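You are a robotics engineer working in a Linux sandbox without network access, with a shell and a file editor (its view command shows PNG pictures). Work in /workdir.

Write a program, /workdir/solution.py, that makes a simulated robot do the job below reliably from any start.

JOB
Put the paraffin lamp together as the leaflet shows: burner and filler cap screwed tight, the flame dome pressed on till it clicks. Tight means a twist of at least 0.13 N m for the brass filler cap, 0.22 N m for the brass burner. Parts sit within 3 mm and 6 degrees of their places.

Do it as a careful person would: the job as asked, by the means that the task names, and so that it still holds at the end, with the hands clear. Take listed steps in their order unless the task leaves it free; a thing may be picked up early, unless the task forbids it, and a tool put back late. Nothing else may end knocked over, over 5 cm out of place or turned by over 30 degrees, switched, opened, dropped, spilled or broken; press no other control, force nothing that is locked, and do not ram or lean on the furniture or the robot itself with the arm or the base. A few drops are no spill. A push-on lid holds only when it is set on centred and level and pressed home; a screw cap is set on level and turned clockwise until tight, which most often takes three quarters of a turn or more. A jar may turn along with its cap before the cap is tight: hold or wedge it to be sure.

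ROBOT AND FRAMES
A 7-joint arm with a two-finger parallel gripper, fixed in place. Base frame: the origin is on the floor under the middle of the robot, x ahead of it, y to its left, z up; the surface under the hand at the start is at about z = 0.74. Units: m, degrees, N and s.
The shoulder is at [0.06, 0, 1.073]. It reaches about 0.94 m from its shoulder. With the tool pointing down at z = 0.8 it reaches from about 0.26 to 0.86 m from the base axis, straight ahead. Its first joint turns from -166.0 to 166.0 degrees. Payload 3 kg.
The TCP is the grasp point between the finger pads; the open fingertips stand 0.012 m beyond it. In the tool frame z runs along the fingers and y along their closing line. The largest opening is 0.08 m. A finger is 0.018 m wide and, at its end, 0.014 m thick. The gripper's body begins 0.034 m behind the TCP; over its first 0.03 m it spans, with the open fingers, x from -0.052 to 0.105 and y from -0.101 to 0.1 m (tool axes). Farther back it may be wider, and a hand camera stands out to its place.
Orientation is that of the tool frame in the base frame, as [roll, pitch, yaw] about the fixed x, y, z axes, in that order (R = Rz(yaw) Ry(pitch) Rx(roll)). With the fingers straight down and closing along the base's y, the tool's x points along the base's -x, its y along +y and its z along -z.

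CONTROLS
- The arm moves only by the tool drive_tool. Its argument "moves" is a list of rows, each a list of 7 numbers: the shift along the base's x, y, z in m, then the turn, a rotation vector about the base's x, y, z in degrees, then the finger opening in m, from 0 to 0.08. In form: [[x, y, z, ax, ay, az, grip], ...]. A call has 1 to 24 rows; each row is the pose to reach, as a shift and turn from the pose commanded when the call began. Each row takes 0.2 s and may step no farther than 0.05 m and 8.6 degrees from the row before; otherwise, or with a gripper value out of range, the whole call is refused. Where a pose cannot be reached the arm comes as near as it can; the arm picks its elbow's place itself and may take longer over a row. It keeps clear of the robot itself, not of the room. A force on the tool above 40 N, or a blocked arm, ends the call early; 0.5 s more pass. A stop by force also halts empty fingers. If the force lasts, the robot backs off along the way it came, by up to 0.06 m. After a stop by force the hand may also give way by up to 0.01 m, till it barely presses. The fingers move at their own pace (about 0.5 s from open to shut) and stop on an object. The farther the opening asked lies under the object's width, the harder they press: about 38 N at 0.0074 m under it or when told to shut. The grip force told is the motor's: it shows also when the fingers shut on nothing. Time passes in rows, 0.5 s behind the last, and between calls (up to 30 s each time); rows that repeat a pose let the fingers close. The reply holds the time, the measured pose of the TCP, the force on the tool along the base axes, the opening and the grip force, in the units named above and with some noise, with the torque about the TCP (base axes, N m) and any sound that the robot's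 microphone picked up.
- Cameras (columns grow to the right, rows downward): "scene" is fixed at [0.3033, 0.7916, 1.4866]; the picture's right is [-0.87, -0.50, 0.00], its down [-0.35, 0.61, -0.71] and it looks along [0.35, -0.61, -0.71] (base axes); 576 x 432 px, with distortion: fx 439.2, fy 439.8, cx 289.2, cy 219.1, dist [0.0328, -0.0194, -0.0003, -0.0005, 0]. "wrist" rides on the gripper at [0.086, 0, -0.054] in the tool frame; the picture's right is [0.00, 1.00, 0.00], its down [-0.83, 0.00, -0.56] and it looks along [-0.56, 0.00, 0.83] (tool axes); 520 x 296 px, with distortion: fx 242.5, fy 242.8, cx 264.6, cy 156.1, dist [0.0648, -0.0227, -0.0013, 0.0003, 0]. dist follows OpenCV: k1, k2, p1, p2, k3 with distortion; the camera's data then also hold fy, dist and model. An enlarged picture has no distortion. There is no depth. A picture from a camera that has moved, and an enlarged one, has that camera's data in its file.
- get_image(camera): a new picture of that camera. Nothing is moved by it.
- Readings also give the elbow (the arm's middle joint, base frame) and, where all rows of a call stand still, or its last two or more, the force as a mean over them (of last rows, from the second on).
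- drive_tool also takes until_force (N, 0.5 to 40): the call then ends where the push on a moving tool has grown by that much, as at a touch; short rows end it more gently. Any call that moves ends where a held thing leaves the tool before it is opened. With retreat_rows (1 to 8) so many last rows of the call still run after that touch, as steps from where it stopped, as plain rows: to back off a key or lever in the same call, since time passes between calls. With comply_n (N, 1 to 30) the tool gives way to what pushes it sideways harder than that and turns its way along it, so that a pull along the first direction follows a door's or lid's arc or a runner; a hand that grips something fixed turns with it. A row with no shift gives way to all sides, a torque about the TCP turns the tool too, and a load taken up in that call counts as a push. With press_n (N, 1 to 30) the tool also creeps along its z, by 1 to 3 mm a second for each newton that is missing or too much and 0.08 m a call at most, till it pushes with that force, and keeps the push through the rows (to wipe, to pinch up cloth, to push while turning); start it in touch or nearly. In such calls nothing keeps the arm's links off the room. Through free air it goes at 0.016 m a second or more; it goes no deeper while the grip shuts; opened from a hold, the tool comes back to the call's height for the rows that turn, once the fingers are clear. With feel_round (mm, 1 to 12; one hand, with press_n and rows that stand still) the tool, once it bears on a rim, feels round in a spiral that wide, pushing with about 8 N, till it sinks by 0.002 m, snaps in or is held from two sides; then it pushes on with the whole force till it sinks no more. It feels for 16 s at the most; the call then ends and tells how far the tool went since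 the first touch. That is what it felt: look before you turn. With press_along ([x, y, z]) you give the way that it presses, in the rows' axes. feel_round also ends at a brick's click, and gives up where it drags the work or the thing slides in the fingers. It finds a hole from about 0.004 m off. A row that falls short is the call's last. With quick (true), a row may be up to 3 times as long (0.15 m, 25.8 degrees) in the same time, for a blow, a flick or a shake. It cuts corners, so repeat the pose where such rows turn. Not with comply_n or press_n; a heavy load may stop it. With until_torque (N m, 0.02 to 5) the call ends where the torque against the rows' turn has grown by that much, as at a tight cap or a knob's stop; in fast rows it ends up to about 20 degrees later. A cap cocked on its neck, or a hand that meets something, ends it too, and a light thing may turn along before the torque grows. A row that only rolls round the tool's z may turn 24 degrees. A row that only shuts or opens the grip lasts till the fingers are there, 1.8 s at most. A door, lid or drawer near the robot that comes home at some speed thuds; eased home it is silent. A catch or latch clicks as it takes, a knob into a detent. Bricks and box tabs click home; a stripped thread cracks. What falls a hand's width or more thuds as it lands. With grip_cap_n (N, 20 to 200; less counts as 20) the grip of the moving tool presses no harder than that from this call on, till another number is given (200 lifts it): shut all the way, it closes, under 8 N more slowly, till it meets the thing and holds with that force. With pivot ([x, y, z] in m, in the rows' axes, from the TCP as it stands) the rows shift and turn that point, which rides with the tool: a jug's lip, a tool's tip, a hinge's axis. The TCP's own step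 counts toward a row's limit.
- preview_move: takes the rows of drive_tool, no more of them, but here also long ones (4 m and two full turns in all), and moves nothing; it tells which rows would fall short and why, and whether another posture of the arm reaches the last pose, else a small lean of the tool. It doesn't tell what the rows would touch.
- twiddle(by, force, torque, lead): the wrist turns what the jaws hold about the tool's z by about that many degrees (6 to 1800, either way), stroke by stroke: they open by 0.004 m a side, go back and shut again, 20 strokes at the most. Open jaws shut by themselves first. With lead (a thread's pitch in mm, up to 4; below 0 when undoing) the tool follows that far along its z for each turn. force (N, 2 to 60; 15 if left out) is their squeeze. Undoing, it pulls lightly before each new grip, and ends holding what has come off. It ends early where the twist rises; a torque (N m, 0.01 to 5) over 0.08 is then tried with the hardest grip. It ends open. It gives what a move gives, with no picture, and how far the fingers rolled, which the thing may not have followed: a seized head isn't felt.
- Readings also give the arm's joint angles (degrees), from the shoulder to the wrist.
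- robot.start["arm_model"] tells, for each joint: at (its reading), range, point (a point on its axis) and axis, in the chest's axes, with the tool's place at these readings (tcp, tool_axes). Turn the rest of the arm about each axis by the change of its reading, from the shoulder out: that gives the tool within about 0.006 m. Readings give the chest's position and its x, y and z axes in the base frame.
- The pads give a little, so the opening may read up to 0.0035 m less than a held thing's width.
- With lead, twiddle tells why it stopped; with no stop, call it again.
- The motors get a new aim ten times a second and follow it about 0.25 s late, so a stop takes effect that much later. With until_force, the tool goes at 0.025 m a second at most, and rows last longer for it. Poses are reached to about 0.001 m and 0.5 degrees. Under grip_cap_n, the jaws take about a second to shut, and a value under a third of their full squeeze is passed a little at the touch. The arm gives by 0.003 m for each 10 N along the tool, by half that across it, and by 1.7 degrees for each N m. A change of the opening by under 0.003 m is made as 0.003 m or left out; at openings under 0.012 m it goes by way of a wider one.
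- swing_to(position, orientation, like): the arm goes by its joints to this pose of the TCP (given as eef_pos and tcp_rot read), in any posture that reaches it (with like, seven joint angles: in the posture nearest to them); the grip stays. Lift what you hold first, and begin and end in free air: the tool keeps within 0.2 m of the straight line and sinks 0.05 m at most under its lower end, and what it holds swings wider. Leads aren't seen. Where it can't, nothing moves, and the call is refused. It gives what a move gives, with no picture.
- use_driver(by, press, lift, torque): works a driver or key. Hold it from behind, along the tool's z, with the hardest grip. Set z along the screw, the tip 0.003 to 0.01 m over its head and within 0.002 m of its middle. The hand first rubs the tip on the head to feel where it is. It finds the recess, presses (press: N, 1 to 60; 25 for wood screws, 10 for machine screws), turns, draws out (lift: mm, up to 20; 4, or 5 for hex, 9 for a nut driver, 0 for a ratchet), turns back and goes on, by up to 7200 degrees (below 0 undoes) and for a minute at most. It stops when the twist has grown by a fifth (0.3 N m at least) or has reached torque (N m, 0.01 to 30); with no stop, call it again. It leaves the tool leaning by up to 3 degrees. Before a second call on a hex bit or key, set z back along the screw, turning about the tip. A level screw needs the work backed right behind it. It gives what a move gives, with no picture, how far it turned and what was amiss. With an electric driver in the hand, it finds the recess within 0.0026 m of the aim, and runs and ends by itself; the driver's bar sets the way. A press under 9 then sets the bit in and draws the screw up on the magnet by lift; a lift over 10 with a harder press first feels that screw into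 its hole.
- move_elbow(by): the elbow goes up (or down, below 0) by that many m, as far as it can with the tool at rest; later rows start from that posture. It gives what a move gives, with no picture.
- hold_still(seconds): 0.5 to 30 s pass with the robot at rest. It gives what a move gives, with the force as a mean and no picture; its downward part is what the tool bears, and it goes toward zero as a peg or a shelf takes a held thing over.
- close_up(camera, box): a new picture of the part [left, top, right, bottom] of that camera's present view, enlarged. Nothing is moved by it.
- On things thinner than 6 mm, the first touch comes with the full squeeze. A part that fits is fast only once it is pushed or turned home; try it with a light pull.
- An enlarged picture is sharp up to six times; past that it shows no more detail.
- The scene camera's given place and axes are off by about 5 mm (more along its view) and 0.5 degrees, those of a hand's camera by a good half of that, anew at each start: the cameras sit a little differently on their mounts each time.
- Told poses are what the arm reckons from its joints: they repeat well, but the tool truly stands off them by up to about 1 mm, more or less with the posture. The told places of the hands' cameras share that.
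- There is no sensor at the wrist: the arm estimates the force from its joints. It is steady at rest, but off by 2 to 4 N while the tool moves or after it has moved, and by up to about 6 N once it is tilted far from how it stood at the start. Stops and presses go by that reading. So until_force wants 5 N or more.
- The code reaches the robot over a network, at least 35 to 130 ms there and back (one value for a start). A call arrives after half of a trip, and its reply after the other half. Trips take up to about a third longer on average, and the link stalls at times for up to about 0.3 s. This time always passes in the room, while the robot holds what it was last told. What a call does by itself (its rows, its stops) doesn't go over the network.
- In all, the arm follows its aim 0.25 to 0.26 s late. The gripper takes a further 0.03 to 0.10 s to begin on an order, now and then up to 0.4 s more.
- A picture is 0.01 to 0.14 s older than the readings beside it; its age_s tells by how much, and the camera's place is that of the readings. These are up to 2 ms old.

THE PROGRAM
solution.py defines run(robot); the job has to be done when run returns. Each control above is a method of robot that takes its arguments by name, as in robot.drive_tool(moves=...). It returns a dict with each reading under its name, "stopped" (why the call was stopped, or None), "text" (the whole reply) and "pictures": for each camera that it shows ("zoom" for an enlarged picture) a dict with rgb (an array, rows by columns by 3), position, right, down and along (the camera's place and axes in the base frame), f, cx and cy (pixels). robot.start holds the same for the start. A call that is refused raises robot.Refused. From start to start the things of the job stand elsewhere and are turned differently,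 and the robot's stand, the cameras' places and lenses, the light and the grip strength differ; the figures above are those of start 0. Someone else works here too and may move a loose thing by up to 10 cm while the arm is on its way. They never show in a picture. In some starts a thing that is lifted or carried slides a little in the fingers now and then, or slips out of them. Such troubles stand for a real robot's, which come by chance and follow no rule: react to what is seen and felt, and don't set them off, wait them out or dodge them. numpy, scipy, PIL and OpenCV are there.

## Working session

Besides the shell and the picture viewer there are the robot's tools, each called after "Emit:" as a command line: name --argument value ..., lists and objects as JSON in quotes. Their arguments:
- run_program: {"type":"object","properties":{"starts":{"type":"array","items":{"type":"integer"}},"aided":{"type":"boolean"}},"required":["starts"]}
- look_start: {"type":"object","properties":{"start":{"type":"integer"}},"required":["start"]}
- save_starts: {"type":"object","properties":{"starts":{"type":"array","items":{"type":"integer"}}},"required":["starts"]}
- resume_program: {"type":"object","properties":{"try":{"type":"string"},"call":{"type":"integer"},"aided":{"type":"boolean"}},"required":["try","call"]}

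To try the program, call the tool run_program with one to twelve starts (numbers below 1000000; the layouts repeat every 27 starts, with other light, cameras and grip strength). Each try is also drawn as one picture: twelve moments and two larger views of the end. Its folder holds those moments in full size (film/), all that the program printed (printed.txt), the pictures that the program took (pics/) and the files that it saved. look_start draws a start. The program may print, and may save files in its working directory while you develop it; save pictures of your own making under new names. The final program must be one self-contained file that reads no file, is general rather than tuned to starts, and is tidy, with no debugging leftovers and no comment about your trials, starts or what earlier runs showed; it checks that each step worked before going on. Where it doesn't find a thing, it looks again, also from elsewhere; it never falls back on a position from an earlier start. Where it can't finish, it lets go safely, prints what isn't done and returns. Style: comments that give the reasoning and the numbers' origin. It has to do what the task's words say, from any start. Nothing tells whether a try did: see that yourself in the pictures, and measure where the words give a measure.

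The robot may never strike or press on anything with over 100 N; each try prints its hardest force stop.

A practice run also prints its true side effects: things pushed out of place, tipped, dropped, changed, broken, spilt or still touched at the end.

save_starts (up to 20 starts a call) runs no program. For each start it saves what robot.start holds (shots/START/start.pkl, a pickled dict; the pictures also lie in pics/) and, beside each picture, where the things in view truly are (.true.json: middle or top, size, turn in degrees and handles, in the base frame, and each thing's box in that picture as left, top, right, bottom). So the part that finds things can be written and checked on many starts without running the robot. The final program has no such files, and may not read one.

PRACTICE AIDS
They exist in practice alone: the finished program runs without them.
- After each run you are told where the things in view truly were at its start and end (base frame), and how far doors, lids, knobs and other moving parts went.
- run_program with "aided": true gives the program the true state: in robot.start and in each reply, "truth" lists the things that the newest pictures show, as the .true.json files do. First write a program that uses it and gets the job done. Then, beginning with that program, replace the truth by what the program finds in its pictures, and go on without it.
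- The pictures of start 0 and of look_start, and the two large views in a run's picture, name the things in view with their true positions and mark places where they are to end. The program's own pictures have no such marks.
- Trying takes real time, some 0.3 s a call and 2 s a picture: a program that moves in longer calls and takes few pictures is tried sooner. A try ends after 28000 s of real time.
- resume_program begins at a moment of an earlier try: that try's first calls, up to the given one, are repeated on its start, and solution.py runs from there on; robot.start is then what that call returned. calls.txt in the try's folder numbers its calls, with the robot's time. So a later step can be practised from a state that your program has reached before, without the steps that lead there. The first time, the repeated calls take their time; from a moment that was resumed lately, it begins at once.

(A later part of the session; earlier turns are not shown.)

```bash
cd /workdir && ls && ls runs | tail -20 && cat dev/show.sh && wc -l src/*.py dev/hooks.py
```

```text
dev
pics
runs
shots
solution.py
src
start0
018_start7
018_start8
018_start9
019_start10
019_start11
019_start12
019_start13
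019_start14
019_start15
019_start16
019_start17
019_start18
019_start19
020_start0
021_start0
022_start0
023_start1
023_start2
023_start3
023_start4
#!/bin/bash
# last run's (or given run's) printed text, compact
d=${1:-$(ls -d /workdir/runs/* | tail -1)}
sed -e 's/  */ /g' -e 's/\[ /[/g' -e 's/ \]/]/g' $d/printed.txt | grep -v "^$" | cut -c1-${2:-190}
  317 src/a_shapes.py
  220 src/b_arm.py
  298 src/c_vision.py
  155 src/d_find.py
  106 src/e_plan.py
  483 src/f_job.py
  117 dev/hooks.py
 1696 total
```

```bash
cd /workdir && dev/show.sh runs/023_start1 220 | head -120
```

```text
#33/0 find tank 0.87 (array([680.7, 214.4, 740.6]), 0) T[681,216] y-142 t0 z740
#33/0 filler [639.5 181.1 820.] [244.5 13.]
#34/0 find leaflet 0.95 (array([899.3, 363.7, 870.6]), 58) 
#34/0 find shade 0.91 (array([667.2, -214.5, 738.9]), 0) T[668,-213] y-40 t0 z740
#34/0 find shade ring 0.79 (array([762.7, -24.1, 738.9]), 0) T[762,-24] y-172 t0 z740
#34/0 find glass chimney 0.61 (array([716.2, 385.7, 740.3]), 0) T[716,388] y149 t0 z740
#34/0 find wick block 0.85 (array([530.7, 348.5, 740.4]), 0) T[530,350] y-90 t0 z740
#34/0 find chimney holder 0.85 (array([626.7, 359.3, 739.6]), 0) T[626,361] y98 t0 z740
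#34/0 find cork washer 0.82 (array([450.5, 114.7, 754.3]), 0) T[451,115] y-52 t0 z754
#34/0 find washer board 0.94 (array([466.1, 93.4, 744.6]), 0) T[466,95] y-52 t0 z740
#34/0 find burner 0.79 (array([622.9, 455.5, 739.6]), 0) T[622,457] y-155 t0 z740
#34/0 find flame dome 0.67 (array([585. , 534.6, 739.3]), 0) T[583,536] y53 t0 z740
#34/0 find wick tube 0.71 (array([554.9, 86.2, 738.6]), 0) T[555,87] y80 t0 z740
#34/0 find filler cap 0.83 (array([519.8, -107.5, 740.9]), 0) T[521,-108] y-44 t0 z740
#34/0 find red washer 0.91 (array([539.7, 286.9, 739.6]), 0) T[539,288] y-102 t0 z740
#71/0 calibrated 0.95 [-0.2 1.7 2.2] [-1.8 -0.6 -2.5] [681. 216.1 738.8] [681.1 216.1 818.9] [639.4 183.2 819.] T[681,216] y-142 t0 z740
#71/0 find red washer 0.90 (array([539.8, 288.7, 739.3]), 0) T[539,288] y-102 t0 z740
#71/0 find filler cap 0.83 (array([520.4, -107.1, 741.7]), 0) T[521,-108] y-44 t0 z740
#71/0 find wick tube 0.71 (array([555.2, 87.3, 738.6]), 0) T[555,87] y80 t0 z740
#71/0 find cork washer 0.83 (array([451.4, 115.3, 753.5]), 0) T[451,115] y-52 t0 z754
#71/0 find burner 0.79 (array([622.4, 457.5, 739.]), 0) T[622,457] y-155 t0 z740
#71/0 find shade ring 0.79 (array([762.9, -23.5, 738.]), 0) T[762,-24] y-172 t0 z740
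#71/0 find chimney holder 0.85 (array([626.5, 361.3, 739.3]), 0) T[626,361] y98 t0 z740
#71/0 find flame dome 0.68 (array([584.1, 536.1, 739.]), 0) T[583,536] y53 t0 z740
#71/0 find glass chimney 0.60 (array([715.3, 388. , 740.1]), 0) T[716,388] y149 t0 z740
#71/0 find shade 0.91 (array([669.2, -212.9, 738.1]), 0) T[668,-213] y-40 t0 z740
#71/0 find wick block 0.84 (array([530.5, 350.2, 739.9]), 0) T[530,350] y-90 t0 z740
#71/0 find washer board 0.92 (array([467.1, 95.2, 743.6]), 0) T[466,95] y-52 t0 z740
== red washer call 71 t=73.5
#77/4 study red washer 0.74 [539.8 289.3 738.7] moved [-0. 0.6 -1.3] tilt 0.2 T[539,288] y-102 t0 z740
#77/4 grasp red washer [539.8 289.3 751.1 -58.9 -0. 0.]
#80/5 measure red washer [539.7 289.1 739.] moved [0.1 -0.4 0.] share 0.97 T[539,288] y-102 t0 z740
#83/5 touch True [-0.3 0.2 1. 0.2 0.1 0.]
#86/6 measure red washer [538.5 288.4 739.3] moved [-1. -1. 0.] share 0.00 T[539,288] y-102 t0 z740
Looking again: the red washer is not where it was.
#121/6 find tank 0.87 (array([681.4, 216. , 739.]), 0) T[681,216] y-142 t0 z740
#121/6 filler [640.2 182.7 818.8] [250. 11.6]
#122/6 find leaflet 0.96 (array([899.3, 363.7, 870.5]), 58) 
#122/6 find shade 0.91 (array([669.6, -212.8, 738.3]), 0) T[668,-213] y-40 t0 z740
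#122/6 find shade ring 0.78 (array([763.6, -23. , 737.]), 0) T[762,-24] y-172 t0 z740
#122/6 find glass chimney 0.62 (array([715.8, 388.3, 739.9]), 0) T[716,388] y149 t0 z740
#122/6 find wick block 0.87 (array([530.7, 350.3, 739.4]), 0) T[530,350] y-90 t0 z740
#122/6 find chimney holder 0.87 (array([626.5, 361.4, 739.4]), 0) T[626,361] y98 t0 z740
#122/6 find cork washer 0.82 (array([451.3, 115. , 752.5]), 0) T[451,115] y-52 t0 z754
#122/6 find washer board 0.92 (array([466.9, 95.2, 743.6]), 0) T[466,95] y-52 t0 z740
#122/6 find burner 0.81 (array([622.6, 457.7, 738.8]), 0) T[622,457] y-155 t0 z740
#122/6 find flame dome 0.71 (array([583.7, 535.8, 739.8]), 0) T[583,536] y53 t0 z740
#122/6 find wick tube 0.72 (array([555.6, 87.5, 738.5]), 0) T[555,87] y80 t0 z740
#122/6 find filler cap 0.84 (array([520.3, -107.2, 742.8]), 0) T[521,-108] y-44 t0 z740
#122/6 find red washer 0.92 (array([540.1, 288.8, 738.5]), 0) T[539,288] y-102 t0 z740
#128/10 study red washer 0.84 [539.7 288.9 739.2] moved [-0.3 0.1 -0.8] tilt 0.1 T[539,288] y-102 t0 z740
#128/10 grasp red washer [539.7 288.9 751.6 -58.9 -0. 0.]
#132/11 measure red washer [539.8 289.1 738.9] moved [-0. 0.4 -0.] share 0.97 T[539,288] y-102 t0 z740
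#135/11 touch True [0.3 0.1 1.1 0. -0.1 0.2]
#138/12 measure red washer [539.6 288.9 739.2] moved [0. -0.6 0.] share 0.00 T[539,288] y-102 t0 z740
Looking again: the red washer is not where it was.
#174/12 find tank 0.86 (array([681.6, 215.9, 738.6]), 0) T[681,216] y-142 t0 z740
#174/12 filler [640.5 182.5 818.8] [248. 11.6]
#175/12 find leaflet 0.95 (array([899.4, 363.7, 870.4]), 58) 
#175/12 find shade 0.91 (array([669.4, -212.5, 738.1]), 0) T[668,-213] y-40 t0 z740
#175/12 find shade ring 0.77 (array([763.2, -23.3, 737.3]), 0) T[762,-24] y-172 t0 z740
#175/12 find glass chimney 0.59 (array([716.1, 388.4, 739.7]), 0) T[716,388] y149 t0 z740
#175/12 find wick block 0.85 (array([530.8, 350.6, 739.4]), 0) T[530,350] y-90 t0 z740
#175/12 find chimney holder 0.84 (array([626.5, 361.5, 739.5]), 0) T[626,361] y98 t0 z740
#175/12 find cork washer 0.81 (array([451.7, 115.1, 751.5]), 0) T[451,115] y-52 t0 z754
#175/12 find washer board 0.92 (array([467.1, 95.5, 743.3]), 0) T[466,95] y-52 t0 z740
#175/12 find burner 0.71 (array([622.6, 457.7, 739.2]), 0) T[622,457] y-155 t0 z740
#175/12 find flame dome 0.67 (array([584. , 536.3, 739.6]), 0) T[583,536] y53 t0 z740
#175/12 find wick tube 0.71 (array([555.4, 87.3, 738.3]), 0) T[555,87] y80 t0 z740
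#175/12 find filler cap 0.83 (array([520.1, -107.3, 743.7]), 0) T[521,-108] y-44 t0 z740
#175/12 find red washer 0.89 (array([540.3, 289.1, 738.3]), 0) T[539,288] y-102 t0 z740
#182/16 study red washer 0.88 [539.7 289.1 739.] moved [-0.5 0. -1.] tilt 0.1 T[539,288] y-102 t0 z740
#182/16 grasp red washer [539.7 289.1 751.4 -58.9 -0. 0.]
#187/17 measure red washer [539.8 289.2 738.9] moved [0. 0.2 -0.] share 0.99 T[539,288] y-102 t0 z740
#190/17 touch True [0.4 0.2 0.9 0. 0. 0.2]
#193/18 measure red washer [539.7 289.3 738.1] moved [-0.6 1. 0.] share 0.00 T[539,288] y-102 t0 z740
Looking again: the red washer is not where it was.
#231/18 find tank 0.88 (array([681.5, 215.7, 738.4]), 0) T[681,216] y-142 t0 z740
#231/18 filler [640.3 182.4 818.8] [250. 12.3]
#232/18 find leaflet 0.95 (array([899.4, 363.7, 870.4]), 58) 
#232/18 find shade 0.91 (array([669.3, -212.9, 738.1]), 0) T[668,-213] y-40 t0 z740
#232/18 find shade ring 0.79 (array([763.5, -23. , 737.5]), 0) T[762,-24] y-172 t0 z740
#232/18 find glass chimney 0.61 (array([715.4, 388.3, 740.1]), 0) T[716,388] y149 t0 z740
#232/18 find wick block 0.85 (array([530.5, 350.2, 739.8]), 0) T[530,350] y-90 t0 z740
#232/18 find chimney holder 0.83 (array([626.5, 361.6, 739.2]), 0) T[626,361] y98 t0 z740
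#232/18 find cork washer 0.82 (array([451.6, 115. , 751.1]), 0) T[451,115] y-52 t0 z754
#232/18 find washer board 0.93 (array([466.9, 95.4, 743.3]), 0) T[466,95] y-52 t0 z740
#232/18 find burner 0.76 (array([622.9, 458. , 738.4]), 0) T[622,457] y-155 t0 z740
#232/18 find flame dome 0.70 (array([583.6, 535.4, 740.]), 0) T[583,536] y53 t0 z740
#232/18 find wick tube 0.69 (array([555.2, 87. , 739.5]), 0) T[555,87] y80 t0 z740
#232/18 find filler cap 0.82 (array([520. , -107.1, 744.6]), 0) T[521,-108] y-44 t0 z740
#232/18 find red washer 0.84 (array([540. , 289.2, 738.3]), 0) T[539,288] y-102 t0 z740
#238/22 study red washer 0.79 [539.8 289. 739.3] moved [-0.2 -0.2 -0.7] tilt 0.1 T[539,288] y-102 t0 z740
#238/22 grasp red washer [539.8 289. 751.7 -58.9 -0. 0.]
#244/23 measure red washer [539.6 288.9 739.1] moved [-0.3 0. -0.] share 1.00 T[539,288] y-102 t0 z740
#247/23 touch True [-0.2 0.1 0.7 0.1 0.1 0.1]
#250/24 measure red washer [539.6 289.1 738.7] moved [-0.2 0.6 0.] share 0.00 T[539,288] y-102 t0 z740
Looking again: the red washer is not where it was.
#287/24 find tank 0.86 (array([681.5, 215.8, 738.6]), 0) T[681,216] y-142 t0 z740
#287/24 filler [640.3 182.4 818.8] [250.4 12.]
#288/24 find leaflet 0.96 (array([899.4, 363.7, 870.4]), 58) 
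#288/24 find shade 0.92 (array([669.3, -213. , 738.1]), 0) T[668,-213] y-40 t0 z740
#288/24 find shade ring 0.79 (array([763.6, -23.2, 737.5]), 0) T[762,-24] y-172 t0 z740
#288/24 find glass chimney 0.60 (array([715.6, 388.3, 740.]), 0) T[716,388] y149 t0 z740
#288/24 find wick block 0.85 (array([530.6, 350.1, 739.9]), 0) T[530,350] y-90 t0 z740
#288/24 find chimney holder 0.85 (array([626.5, 361.5, 739.4]), 0) T[626,361] y98 t0 z740
#288/24 find cork washer 0.82 (array([451.3, 115.3, 751.6]), 0) T[451,115] y-52 t0 z754
#288/24 find washer board 0.93 (array([467. , 95.4, 743.]), 0) T[466,95] y-52 t0 z740
#288/24 find burner 0.81 (array([622.5, 457.7, 739.]), 0) T[622,457] y-155 t0 z740
#288/24 find flame dome 0.68 (array([584.1, 536. , 739.4]), 0) T[583,536] y53 t0 z740
#288/24 find wick tube 0.73 (array([555.8, 87.5, 738.5]), 0) T[555,87] y80 t0 z740
#288/24 find filler cap 0.84 (array([519.8, -107.3, 744.9]), 0) T[521,-108] y-44 t0 z740
#288/24 find red washer 0.88 (array([540.1, 289. , 738.7]), 0) T[539,288] y-102 t0 z740
#294/28 study red washer 0.86 [539.8 289. 739.1] moved [-0.3 0. -0.9] tilt 0.1 T[539,288] y-102 t0 z740
#294/28 grasp red washer [539.8 289. 751.5 -58.9 -0. 0.]
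#298/29 measure red washer [539.6 289. 738.8] moved [-0.4 0.3 -0.] share 0.98 T[539,288] y-102 t0 z740
#301/29 touch True [0.5 -0.2 1.3 -0.2 -0.1 0.1]
#304/30 measure red washer [539.8 289.1 739.] moved [0.4 -0.2 0.] share 0.00 T[539,288] y-102 t0 z740
Looking again: the red washer is not where it was.
#341/30 find tank 0.86 (array([681.7, 215.7, 738.9]), 0) T[681,216] y-142 t0 z740
```

```bash
cd /workdir && cat src/a_shapes.py src/b_arm.py
```

```text
"""Puts the paraffin lamp together in the leaflet's order.

All parts are solids of revolution. They are found and measured by laying their outlines over the
edges in the pictures. Each one is measured on the table, again in the fingers and again on the
lamp, because the fits leave only about 0.7 mm of play and things may be moved or may slide.

Units are m, degrees and N, unless a number is marked as mm.
"""
import itertools

import cv2
import numpy as np
from scipy.spatial.transform import Rotation

MM = 0.001
TABLE = 0.74
UP = np.array([0.0, 0.0, 1.0])


class Trouble(Exception):
    """A step did not work; the text says what was seen or felt."""


def turn(vector):
    """The matrix (or matrices) of a rotation vector in degrees."""
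    return Rotation.from_rotvec(np.array(vector, float), degrees=True).as_matrix()


def unit(v):
    return v / np.maximum(np.linalg.norm(v, axis=-1, keepdims=True), 1e-12)


def swing(a, b):
    """The shortest rotation vector, in degrees, that takes the unit vector a to b."""
    axis = np.cross(a, b)
    size = np.linalg.norm(axis)
    if size < 1e-9:
        axis = np.cross(a, np.eye(3)[np.argmin(np.abs(a))])
    return unit(axis) * np.degrees(np.arctan2(size, a @ b))


def grid(*axes):
    """Every combination of the values given for each column."""
    return np.stack(np.meshgrid(*axes, indexing="ij"), -1).reshape(-1, len(axes)).astype(float)


def span(half, step):
    """Values from -half to half, with 0 among them."""
    count = int(round(half / step))
    return np.arange(-count, count + 1) * step


class Pose:
    """A frame. A part's frame has its origin in the middle of its foot and z up its axis."""

    def __init__(self, p, R=np.eye(3)):
        self.p, self.R = np.array(p, float), R

    def __mul__(self, other):
        return Pose(self.out(other.p), self.R @ other.R)

    def out(self, points):
        return points @ self.R.T + self.p

    def into(self, points):
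        return (points - self.p) @ self.R

    def inverse(self):
        return Pose(-self.p @ self.R, self.R.T)

    def moved(self, change, about):
        """Shifted by change[:3] and turned by change[3:], in the axes of the frame `about`."""
        return about * Pose(change[:3], turn(change[3:])) * about.inverse() * self

    @property
    def axis(self):
        return self.R[:, 2]

    @property
    def tilt(self):
        return np.degrees(np.arccos(np.clip(self.R[2, 2], -1, 1)))


# ---------------------------------------------------------------------------------------------
# The parts

SOFT = False  # marks a corner of a profile that shows no edge of its own


class Shape:
    """A solid of revolution, from the (radius, height) corners of its cross-section in mm."""

    def __init__(self, *loops, glass=False):
        self.glass = glass
        corners = [np.array([c[:2] for c in loop]) * MM for loop in loops]
        self.start = np.vstack(corners)
        self.end = np.vstack([np.roll(c, -1, 0) for c in corners])
        self.circles = [np.array(c) * MM for loop in loops for c in loop if len(c) == 2 and c[0]]
        self.radius, self.height = self.start.max(0)
        self.middle = UP * self.height / 2
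        self.reach = np.hypot(self.radius, self.height / 2)
        self.skin = np.vstack([self.ring(r, z, 24)[0] for r, z in self.start])
        self.faces = np.vstack([self.ring(r, z, 16)[0] for r, z in (self.start + self.end) / 2])
        self.dense = np.vstack([self.ring(r, z, 24)[0] for a, b in zip(self.start, self.end)
                                for r, z in np.linspace(a, b, int(np.hypot(*(b - a)) / MM * 2) + 2)])

    @staticmethod
    def ring(r, z, count):
        angle = np.arange(count) * 2 * np.pi / count
        c, s = np.cos(angle), np.sin(angle)
        return np.c_[r * c, r * s, np.full(count, z)], np.c_[-s, c, 0 * c]

    def outline(self, eye):
        """Points and tangents of the edges and side contours that show from eye (own frame)."""
        pieces = [self.ring(r, z, int(32 + r / MM)) for r, z in self.circles]
        bearing, distance = np.arctan2(eye[1], eye[0]), np.hypot(eye[0], eye[1]) + 1e-9
        spacing = max(1.5 * MM, self.reach / 25)
        for (r0, z0), (r1, z1) in zip(self.start, self.end):
            if z1 <= z0:
                continue
            # A line of sight grazes a cone where it lies in the cone's tangent plane.
            graze = (r0 + (r1 - r0) / (z1 - z0) * (eye[2] - z0)) / distance
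            count = int(np.hypot(r1 - r0, z1 - z0) / spacing)
            if abs(graze) > 0.95 or not count:
                continue
            for angle in bearing + np.array([-1, 1]) * np.arccos(graze):
                out = np.array([np.cos(angle), np.sin(angle), 0])
                a, b = out * r0 + UP * z0, out * r1 + UP * z1
                share = (np.arange(count)[:, None] + 0.5) / count
                pieces.append((a + share * (b - a), np.tile(unit(b - a), (count, 1))))
        points, tangents = (np.vstack(piece) for piece in zip(*pieces))
        shown = ~self.hides(points + np.c_[unit(points[:, :2]), 0 * points[:, 2]] * 2e-5, eye)
        return points[shown], tangents[shown]

    def hides(self, points, eye):
        """Whether this solid lies between each point and the eye (own frame)."""
        if self.glass:
            return np.zeros(len(points), bool)
        way = unit(eye - points)
        (x, y, z), (dx, dy, dz) = (points + way * 0.3 * MM).T[..., None], way.T[..., None]
        (r0, z0), (r1, z1) = self.start.T, self.end.T
        flat = z0 == z1
        rise = np.where(flat, 1, z1 - z0)
        slope = (r1 - r0) / rise
        r = r0 + slope * (z - z0)
        a = dx * dx + dy * dy - (slope * dz) ** 2
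        b = x * dx + y * dy - r * slope * dz
        c = x * x + y * y - r * r
        with np.errstate(all="ignore"):
            t = (z0 - z) / dz
            across = np.hypot(x + t * dx, y + t * dy)
            hit = flat & (t > 0) & ((across - r0) * (across - r1) <= 0)
            for sign in (-1, 1):
                t = (sign * np.sqrt(b * b - a * c) - b) / a
                share = (z + t * dz - z0) / rise
                hit |= ~flat & (t > 0) & (share >= 0) & (share <= 1)
        return hit.any(1)

    def gaps(self, pose):
        """A function for the distance of points from the thing, taken as solid down to the table."""
        middle = pose.out(self.middle)

        def cells(points):  # a chart in mm: height over the table, distance from the middle
            aside = np.hypot(points[..., 0] - middle[0], points[..., 1] - middle[1])
            return (np.clip((points[..., 2] - TABLE) / MM + 0.5, 0, 499).astype(int),
                    np.clip(aside / MM + 0.5, 0, 299).astype(int))

        tops = np.full(300, -1)
        np.maximum.at(tops, *cells(pose.out(self.dense))[::-1])
        free = (np.arange(500)[:, None] > tops).astype(np.uint8)
        chart = cv2.distanceTransform(free, cv2.DIST_L2, 5) * MM
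        return lambda points: chart[cells(points)]


class Slab:
    """A rectangle that is seen by its rim and is solid so many mm under and over its face."""

    def __init__(self, length, width, under, over):
        self.box = np.array([(-length / 2, -width / 2, -under), (length / 2, width / 2, over)]) * MM
        self.skin = np.array([(1, 1, 0), (-1, 1, 0), (-1, -1, 0), (1, -1, 0)]) * self.box[1]
        self.faces = grid(span(0.8, 0.1), span(0.8, 0.1), [1]) * self.box[1] + UP * 0.1 * MM
        self.middle, self.reach = np.zeros(3), np.linalg.norm(self.box[1])

    def outline(self, eye):
        sides = np.roll(self.skin, -1, 0) - self.skin
        points = self.skin + np.linspace(0.01, 0.99, 40)[:, None, None] * sides
        return points.transpose(1, 0, 2).reshape(-1, 3), np.repeat(unit(sides), 40, 0)

    def hides(self, points, eye):
        return np.zeros(len(points), bool)

    def gaps(self, pose):
        def gap(points):
            points = pose.into(points)
            return np.linalg.norm(points - np.clip(points, *self.box), axis=-1)
        return gap


def washer(inner, outer, height):
    return [(inner, 0), (outer, 0), (outer, height), (inner, height)]


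class Part:
    """A thing on the table and what is known of its place.

    tint: its colour against the grey table, as logarithms: red to green, blue to green, lightness.
    seat: height of its foot over the tank's foot on the finished lamp.
    entry: that height where it first meets what it is put over or into.
    proud: how far over its seat it comes to rest before it is screwed or pressed home.
    width, low: what the fingers span, and how far over its foot their tips stay.
    side: how far from its axis it is gripped. squeeze: how far under its width the fingers aim.
    The lengths are given in mm.
    """

    def __init__(self, name, shape, tint, seat=0, entry=0, proud=0, width=0, low=0, side=0,
                 squeeze=6):
        self.name, self.shape, self.tint = name, shape, np.array(tint)
        self.seat, self.entry, self.proud, self.width, self.low, self.side, self.squeeze = (
            np.array([seat, entry, proud, width, low, side, squeeze]) * MM)
        self.pose = None
        self.on_lamp = False
        self.fell = False  # it may lie any way up
        self.missed = []   # places where a close look did not show it

    @property
    def middle(self):
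        return self.pose.out(self.shape.middle)

    @property
    def skin(self):
        return self.pose.out(self.shape.skin)


BRASS, WOOD, GREY = (0.35, -0.95, -0.8), (0.18, -0.37, 0.05), (0, 0, 0)


class Kit:
    """The things on the table. Their profiles were measured in enlarged pictures, to 0.2 mm."""

    def __init__(self):
        self.tank = Part("tank", Shape([
            (0, 0), (65.5, 0), (65.5, 4, SOFT), (30, 25, SOFT), (68.6, 46, SOFT), (70.9, 60, SOFT),
            (70, 76, SOFT), (67.9, 80), (0, 80)]), (-0.5, -0.1, -0.5))
        self.neck = Part("burner neck", Shape([
            (6.7, 0, SOFT), (12.97, 0), (12.97, 12.7), (11.8, 14), (7.9, 14), (6.7, 12.75)]),
            BRASS, seat=80)
        self.filler = Part("filler neck", Shape([
            (0, 0), (7.95, 0), (7.95, 12.8), (6.75, 14, SOFT), (5.75, 14), (0, 14)]), BRASS, seat=80)
        self.red = Part("red washer", Shape(washer(8.5, 13.5, 4)), (0.92, -0.1, -0.4),
                        seat=80, entry=94, width=27, low=0.4, squeeze=1)
        self.cap = Part("filler cap", Shape([
            (8.5, 0), (12.5, 0), (12.5, 15.2, SOFT), (11.85, 16), (0, 16), (0, 13), (8.5, 13, SOFT)]),
            (0.25, -0.82, -0.5), seat=84, entry=94, proud=4.5, width=25, low=3)
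        self.wick = Part("wick tube", Shape([
            (0, 0), (4.5, 0, SOFT), (5.7, 1.7), (5.7, 28, SOFT), (5.95, 28.2), (5.95, 40.1, SOFT),
            (10.9, 40.1), (10.9, 43), (5.95, 43), (5.95, 69.9), (4.55, 71.2), (4.45, 74.7), (0, 74.7)]),
            (0.1, -0.25, -0.3), seat=54, entry=94, width=11.9, low=46)
        self.cork = Part("cork washer", Shape(washer(13.6, 21, 4)), WOOD,
                         seat=80, entry=129, width=42, low=0.4, squeeze=3)
        self.burner = Part("burner", Shape([
            (13.5, 0), (21, 0), (21, 20), (14, 20, SOFT), (14, 32.7), (12.8, 34), (6.7, 34),
            (6.7, 16, SOFT), (13.5, 16, SOFT)]), BRASS, seat=84, entry=129, proud=6, width=28, low=22.5)
        self.ring = Part("shade ring", Shape(
            [(58, 0), (68.9, 0), (68.9, 14), (65.6, 14), (65.6, 3.7, SOFT), (58, 3.7)],
            washer(14.6, 27, 3.7)), (0.08, -0.09, -1.45),
            seat=104, entry=129, width=3.3, low=4.7, side=67.25)
        self.holder = Part("chimney holder", Shape([
            (14.7, 0), (28, 0), (28, 16), (25.3, 16), (23.7, 14.4), (23.7, 4, SOFT), (14.7, 4)]),
            BRASS, seat=108, entry=129, width=56, low=1.8)
        self.dome = Part("flame dome", Shape([
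            (14, 0), (16.05, 0), (16.05, 15.9), (11, 22), (6.7, 22), (6.7, 14, SOFT),
            (14, 14, SOFT)]), GREY, seat=118, entry=129, proud=1.6, width=32, low=7.5)
        self.chimney = Part("glass chimney", Shape([
            (20, 0, SOFT), (22.8, 0), (22.2, 15, SOFT), (27.2, 38, SOFT), (25.2, 55, SOFT),
            (19.9, 80, SOFT), (18.95, 140), (16.5, 140)], glass=True), (-0.05, 0, 0.15),
            seat=112, entry=134, width=38.2, low=113, squeeze=3)
        self.shade = Part("shade", Shape([
            (62, 0, SOFT), (64.9, 0), (63.9, 20, SOFT), (58.5, 38, SOFT), (50.7, 58, SOFT),
            (34, 73, SOFT), (28.5, 77.6), (28.5, 98), (25.3, 98), (25.3, 78)]), (-0.05, 0, 0.45),
            seat=108, entry=252, width=57, low=79.5)
        # These three only have to be kept clear of.
        self.block = Part("wick block", Shape([
            (6.5, 0, SOFT), (26, 0), (26, 46), (7.55, 46), (6.5, 45, SOFT)]), WOOD)
        self.board = Part("washer board", Slab(110, 56, 4, 9), WOOD)
        self.leaflet = Part("leaflet", Slab(297, 420, 150, 0), (0, 0, 0.4))

        self.order = [self.red, self.cap, self.wick, self.cork, self.burner, self.ring,
                      self.holder, self.dome, self.chimney, self.shade]
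        self.base = {self.red: self.filler, self.cap: self.filler, self.wick: self.neck,
                     self.cork: self.neck, self.burner: self.neck, self.ring: self.burner,
                     self.holder: self.burner, self.dome: self.burner, self.chimney: self.holder,
                     self.shade: self.ring}
        # Large before small: what has been found cannot be taken for something else.
        self.all = [self.tank, self.neck, self.filler, self.leaflet, self.shade, self.ring,
                    self.chimney, self.block, self.holder, self.cork, self.board, self.burner,
                    self.dome, self.wick, self.cap, self.red]
        self.tank.on_lamp = self.neck.on_lamp = self.filler.on_lamp = True

    def placed(self, but=None):
        """The things whose place is known."""
        return [part for part in self.all if part.pose is not None and part is not but]

    def seat_of(self, part):
        base = self.base[part]
        return base.pose.p + UP * (part.seat - base.seat)

    def off_seat(self, part, pose):
        """How far that pose lies beside and over the part's seat; 1 m if it has none yet."""
        if part not in self.base or not self.base[part].on_lamp or self.base[part].pose is None:
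            return 1.0, 1.0
        miss = pose.p - self.seat_of(part)
        return np.hypot(miss[0], miss[1]), miss[2]

    def sits(self, part, pose):
        """Whether that pose is on the part's seat, well within the 3 mm and 6 degrees allowed."""
        beside, over = self.off_seat(part, pose)
        return beside < 2.5 * MM and -2 * MM < over < part.proud + 1.5 * MM and pose.tilt < 3.5

# ---------------------------------------------------------------------------------------------
# The arm
#
# A stance is the tool's pose as [x, y, z, yaw, lean about x, lean about y]. The lean is taken in
# the yawed frame, so a held part stays upright while the yaw changes, and the yaw is not wrapped,
# so it tells how far the wrist is wound up.

DOWN = np.diag([-1.0, 1.0, -1.0])  # the tool's axes with the fingers down and no yaw
TIP = 0.012                        # the fingertips stand this far beyond the TCP
PAD = 0.009                        # half the side of the square pads
PAD_MIDDLE = np.array([0, 0, TIP - PAD])
OPEN = 0.08


def attitude(stance):
    stance = np.asarray(stance)
    lean = np.concatenate([stance[..., 4:6], 0 * stance[..., :1]], -1)
    return turn(stance[..., 3:4] * UP) @ turn(lean) @ DOWN


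def tool_pose(stance):
    return Pose(stance[:3], attitude(stance))


def raised(stance, by):
    return stance + np.array([0, 0, by, 0, 0, 0])


def hand_boxes(opening):
    """The hand as boxes (low corner, high corner) in the tool frame; the first four are fingers.

    The sizes are from the robot's data and from side pictures of the hand.
    """
    y = opening / 2 / MM
    fingers = [[(-9, y, -6), (9, y + 14, 12)], [(-10.5, y + 8, -34), (10.5, y + 26, -6)]]
    fingers += [[(a[0], -b[1], a[2]), (b[0], -a[1], b[2])] for a, b in fingers]
    rest = [[(-19, -102, -60), (19, 102, -34)], [(-30, -104, -125), (30, 104, -60)],  # body
            [(-53, -14, -80), (-26, 14, -38)],                                       # side box
            [(20, -10, -92), (75, 10, -64)], [(72, -22, -80), (108, 22, -42)]]       # camera
    return np.array(fingers + rest) * MM


def box_skin(boxes, spacing=9 * MM):
    """Points on the faces of the boxes."""
    points = []
    for low, high in boxes:
        inside = grid(*[np.linspace(a, b, int((b - a) / spacing) + 2) for a, b in zip(low, high)])
        points.append(inside[(np.isclose(inside, low) | np.isclose(inside, high)).any(1)])
    return np.vstack(points)


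class Linkage:
    """The arm's joints, to tell beforehand what it reaches and where its links will be."""

    def __init__(self, start):
        model, chest = start["arm_model"], np.array(start["chest position"])
        self.at = np.array(model["at"])
        self.range = np.array(model["range"])
        self.points = np.array(model["point"]) + chest
        self.axes = unit(np.array(model["axis"]))
        self.tool = Pose(np.array(model["tcp"]) + chest,
                         Rotation.from_matrix(np.array(model["tool_axes"]).T).as_matrix())
        self.shoulder = self.points[0]

    def polar(self, p):
        """Bearing and level distance of points from the shoulder."""
        x, y = p[..., 0] - self.shoulder[0], p[..., 1] - self.shoulder[1]
        return np.degrees(np.arctan2(y, x)), np.hypot(x, y)

    def place(self, bearing, radius, z):
        angle = np.radians(bearing)
        return np.stack(np.broadcast_arrays(self.shoulder[0] + radius * np.cos(angle),
                                            self.shoulder[1] + radius * np.sin(angle), z), -1)

    def spare(self, angles):
        """How far the joint that is nearest to its end can still turn."""
        return np.minimum(angles - self.range[:, 0], self.range[:, 1] - angles).min(1)

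    def forward(self, angles):
        R, shift = np.tile(np.eye(3), (len(angles), 1, 1)), np.zeros((len(angles), 3))
        points, axes = [], []
        for point, axis, change in zip(self.points, self.axes, (angles - self.at).T):
            points.append(R @ point + shift)
            axes.append(R @ axis)
            R = R @ turn(change[:, None] * axis)
            shift = points[-1] - R @ point
        return np.stack(points, 1), np.stack(axes, 1), R @ self.tool.p + shift, R @ self.tool.R

    def solve(self, stances):
        """Joint angles with the elbow up, the joints' places, and whether each stance is met."""
        goal = attitude(stances)
        bearing = self.polar(stances)[0]
        angles = np.tile([0.0, 25, 0, 105, 0, 50, 0], (len(stances), 1))
        angles[:, 0], angles[:, 6] = bearing, bearing - stances[:, 3]
        ease = np.array([1, 1, 0.2, 1, 1, 1, 1])  # the third joint swings the elbow aside
        for _ in range(30):
            points, axes, p, R = self.forward(angles)
            # A turn is weighed as the shift that it makes at 0.3 m.
            twist = Rotation.from_matrix(goal @ R.transpose(0, 2, 1)).as_rotvec()
            miss = np.c_[stances[:, :3] - p, 0.3 * twist]
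            J = np.concatenate([np.cross(axes, p[:, None] - points), 0.3 * axes], 2) * ease[:, None]
            step = J @ np.linalg.solve(J.transpose(0, 2, 1) @ J + 1e-4 * np.eye(6), miss[..., None])
            step = np.degrees(step[..., 0]) * ease
            angles += step / np.maximum(1, np.abs(step).max(1, keepdims=True) / 20)
            angles[:, 3] = np.maximum(angles[:, 3], 33)  # the arm is straight at 27 degrees
        return angles, points, (np.linalg.norm(miss, axis=1) < 0.5 * MM) & (self.spare(angles) > 8)


class Arm:
    """Moves the tool and keeps the newest readings.

    Rows count from the commanded pose, `aim`. The measured pose only hunts around it by about
    0.4 mm, so the aim is kept by adding up the moves and is merely trimmed by the readings.
    """

    def __init__(self, robot):
        self.robot = robot
        self.linkage = Linkage(robot.start)
        self.grip = OPEN
        self.held = None     # the part in the fingers
        self.in_hand = None  # its pose in the tool frame
        self.heard = []
        self.take_over(robot.start)

    def note(self, reply):
        self.reply = reply
        self.opening, self.joints = reply["opening"], np.array(reply["joint angles"])
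        R = Rotation.from_euler("xyz", reply["tcp_rot"], degrees=True).as_matrix()
        self.tool = Pose(reply["eef_pos"], R)
        lean = swing((R @ DOWN)[2], UP)
        level = R @ DOWN @ turn(-lean)
        yaw = np.degrees(np.arctan2(level[1, 0], level[0, 0]))
        wound = self.linkage.polar(self.tool.p)[0] - self.joints[6]
        yaw += 360 * round((wound - yaw) / 360)
        self.stance = np.r_[self.tool.p, yaw, lean[:2]]
        self.heard += [line for line in reply["text"].splitlines() if line.startswith("heard")]
        if self.held:
            self.held.pose = self.tool * self.in_hand
        return reply

    def take_over(self, reply):
        """Starts the aim anew after a move that the robot steered by itself."""
        self.note(reply)
        self.aim, self.trims = self.stance, 1
        return reply

    def trim(self):
        """Averages the readings into the aim. Only in free air: a touch bends the arm."""
        miss = self.stance - self.aim
        miss[3] = (miss[3] + 180) % 360 - 180
        far = np.linalg.norm(miss[:3]) > 2 * MM or np.abs(miss[3:]).max() > 1.5
        self.trims = 1 if far else min(self.trims + 1, 10)
        self.aim = self.stance - miss * (1 - 1 / self.trims)

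    def send(self, stances, **options):
        """One call of drive_tool through the given stances."""
        stances, start = np.array(stances), self.aim
        turns = Rotation.from_matrix(attitude(stances) @ attitude(start).T).as_rotvec(degrees=True)
        rows = np.c_[stances[:, :3] - start[:3], turns, np.full(len(stances), self.grip)]
        reply = self.robot.drive_tool(moves=rows.tolist(), **options)
        if self.held and "left the tool" in str(reply["stopped"]):
            self.held.fell, self.held = True, None
        if reply["stopped"]:
            return self.take_over(reply)
        self.aim = stances[-1]
        return self.note(reply)

    def press(self, force, stances=None, **options):
        """Pushes down with that force, standing still or through the stances, and eases off."""
        stances = [self.aim] * 6 if stances is None else stances
        reply = self.send(stances, press_n=force, press_along=[0, 0, -1], **options)
        if not reply["stopped"]:
            # The robot has crept down by itself, and the arm is bent by 0.3 mm for each newton.
            self.aim = np.r_[self.aim[:2], self.stance[2] - 0.3 * MM * force, self.aim[3:]]
            self.send([raised(self.aim, 0.3 * MM * force)])
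        return reply

    def feel_round(self, force):
        """Lets the robot search for the hole under the held part, in a spiral of 3 mm."""
        self.take_over(self.send([self.aim] * 4, press_n=force, press_along=[0, 0, -1], feel_round=3))

    def rolls(self, yaw, step=20):
        """Stances that only roll the upright tool to that yaw."""
        count = int(abs(yaw - self.aim[3]) / step) + 1
        return np.linspace(self.aim, np.r_[self.aim[:3], yaw, self.aim[4:]], count + 1)[1:]

    def follow(self, path, pace=0.04, **options):
        """Goes along the path, easing in and out; pace is the longest row. Tells if it got there."""
        path = np.vstack([self.aim, path])
        steps = np.diff(path, axis=0)
        rows = np.maximum(np.linalg.norm(steps[:, :3], axis=1) / pace,
                          (abs(steps[:, 3]) + np.linalg.norm(steps[:, 4:], axis=1)) / 7.5)
        marks = np.r_[0, np.cumsum(rows + 1e-9)]
        count = int(marks[-1]) + 3
        speed = np.minimum(np.minimum(np.arange(count), np.arange(count)[::-1]) + 1, 3)
        reached = np.cumsum(speed) / speed.sum() * marks[-1]
        stances = np.stack([np.interp(reached, marks, column) for column in path.T], 1)
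        for piece in np.array_split(stances, -(-count // 21)):  # under half a turn to a call
            if self.send(piece, **options)["stopped"]:
                return False
        return True

    def go(self, stance, pace=0.04, **options):
        return self.follow([stance], pace, **options)

    def feel(self, stance, pace=1.2 * MM, force=6):
        """Goes on slowly and stops at a touch; under 5 N the force estimate itself would stop it."""
        return self.go(stance, pace, until_force=force)

    def fingers(self, opening):
        self.grip = float(np.clip(opening, 0, OPEN))
        self.send([self.aim] * 2)

    def lift_elbow(self):
        """The elbow wanders aside as the tool turns; the plans count on it being up."""
        planned = self.linkage.solve(self.stance[None])[1][0, 3]
        if np.linalg.norm(planned - self.reply["elbow"]) > 0.08:
            self.take_over(self.robot.move_elbow(by=0.3))
```

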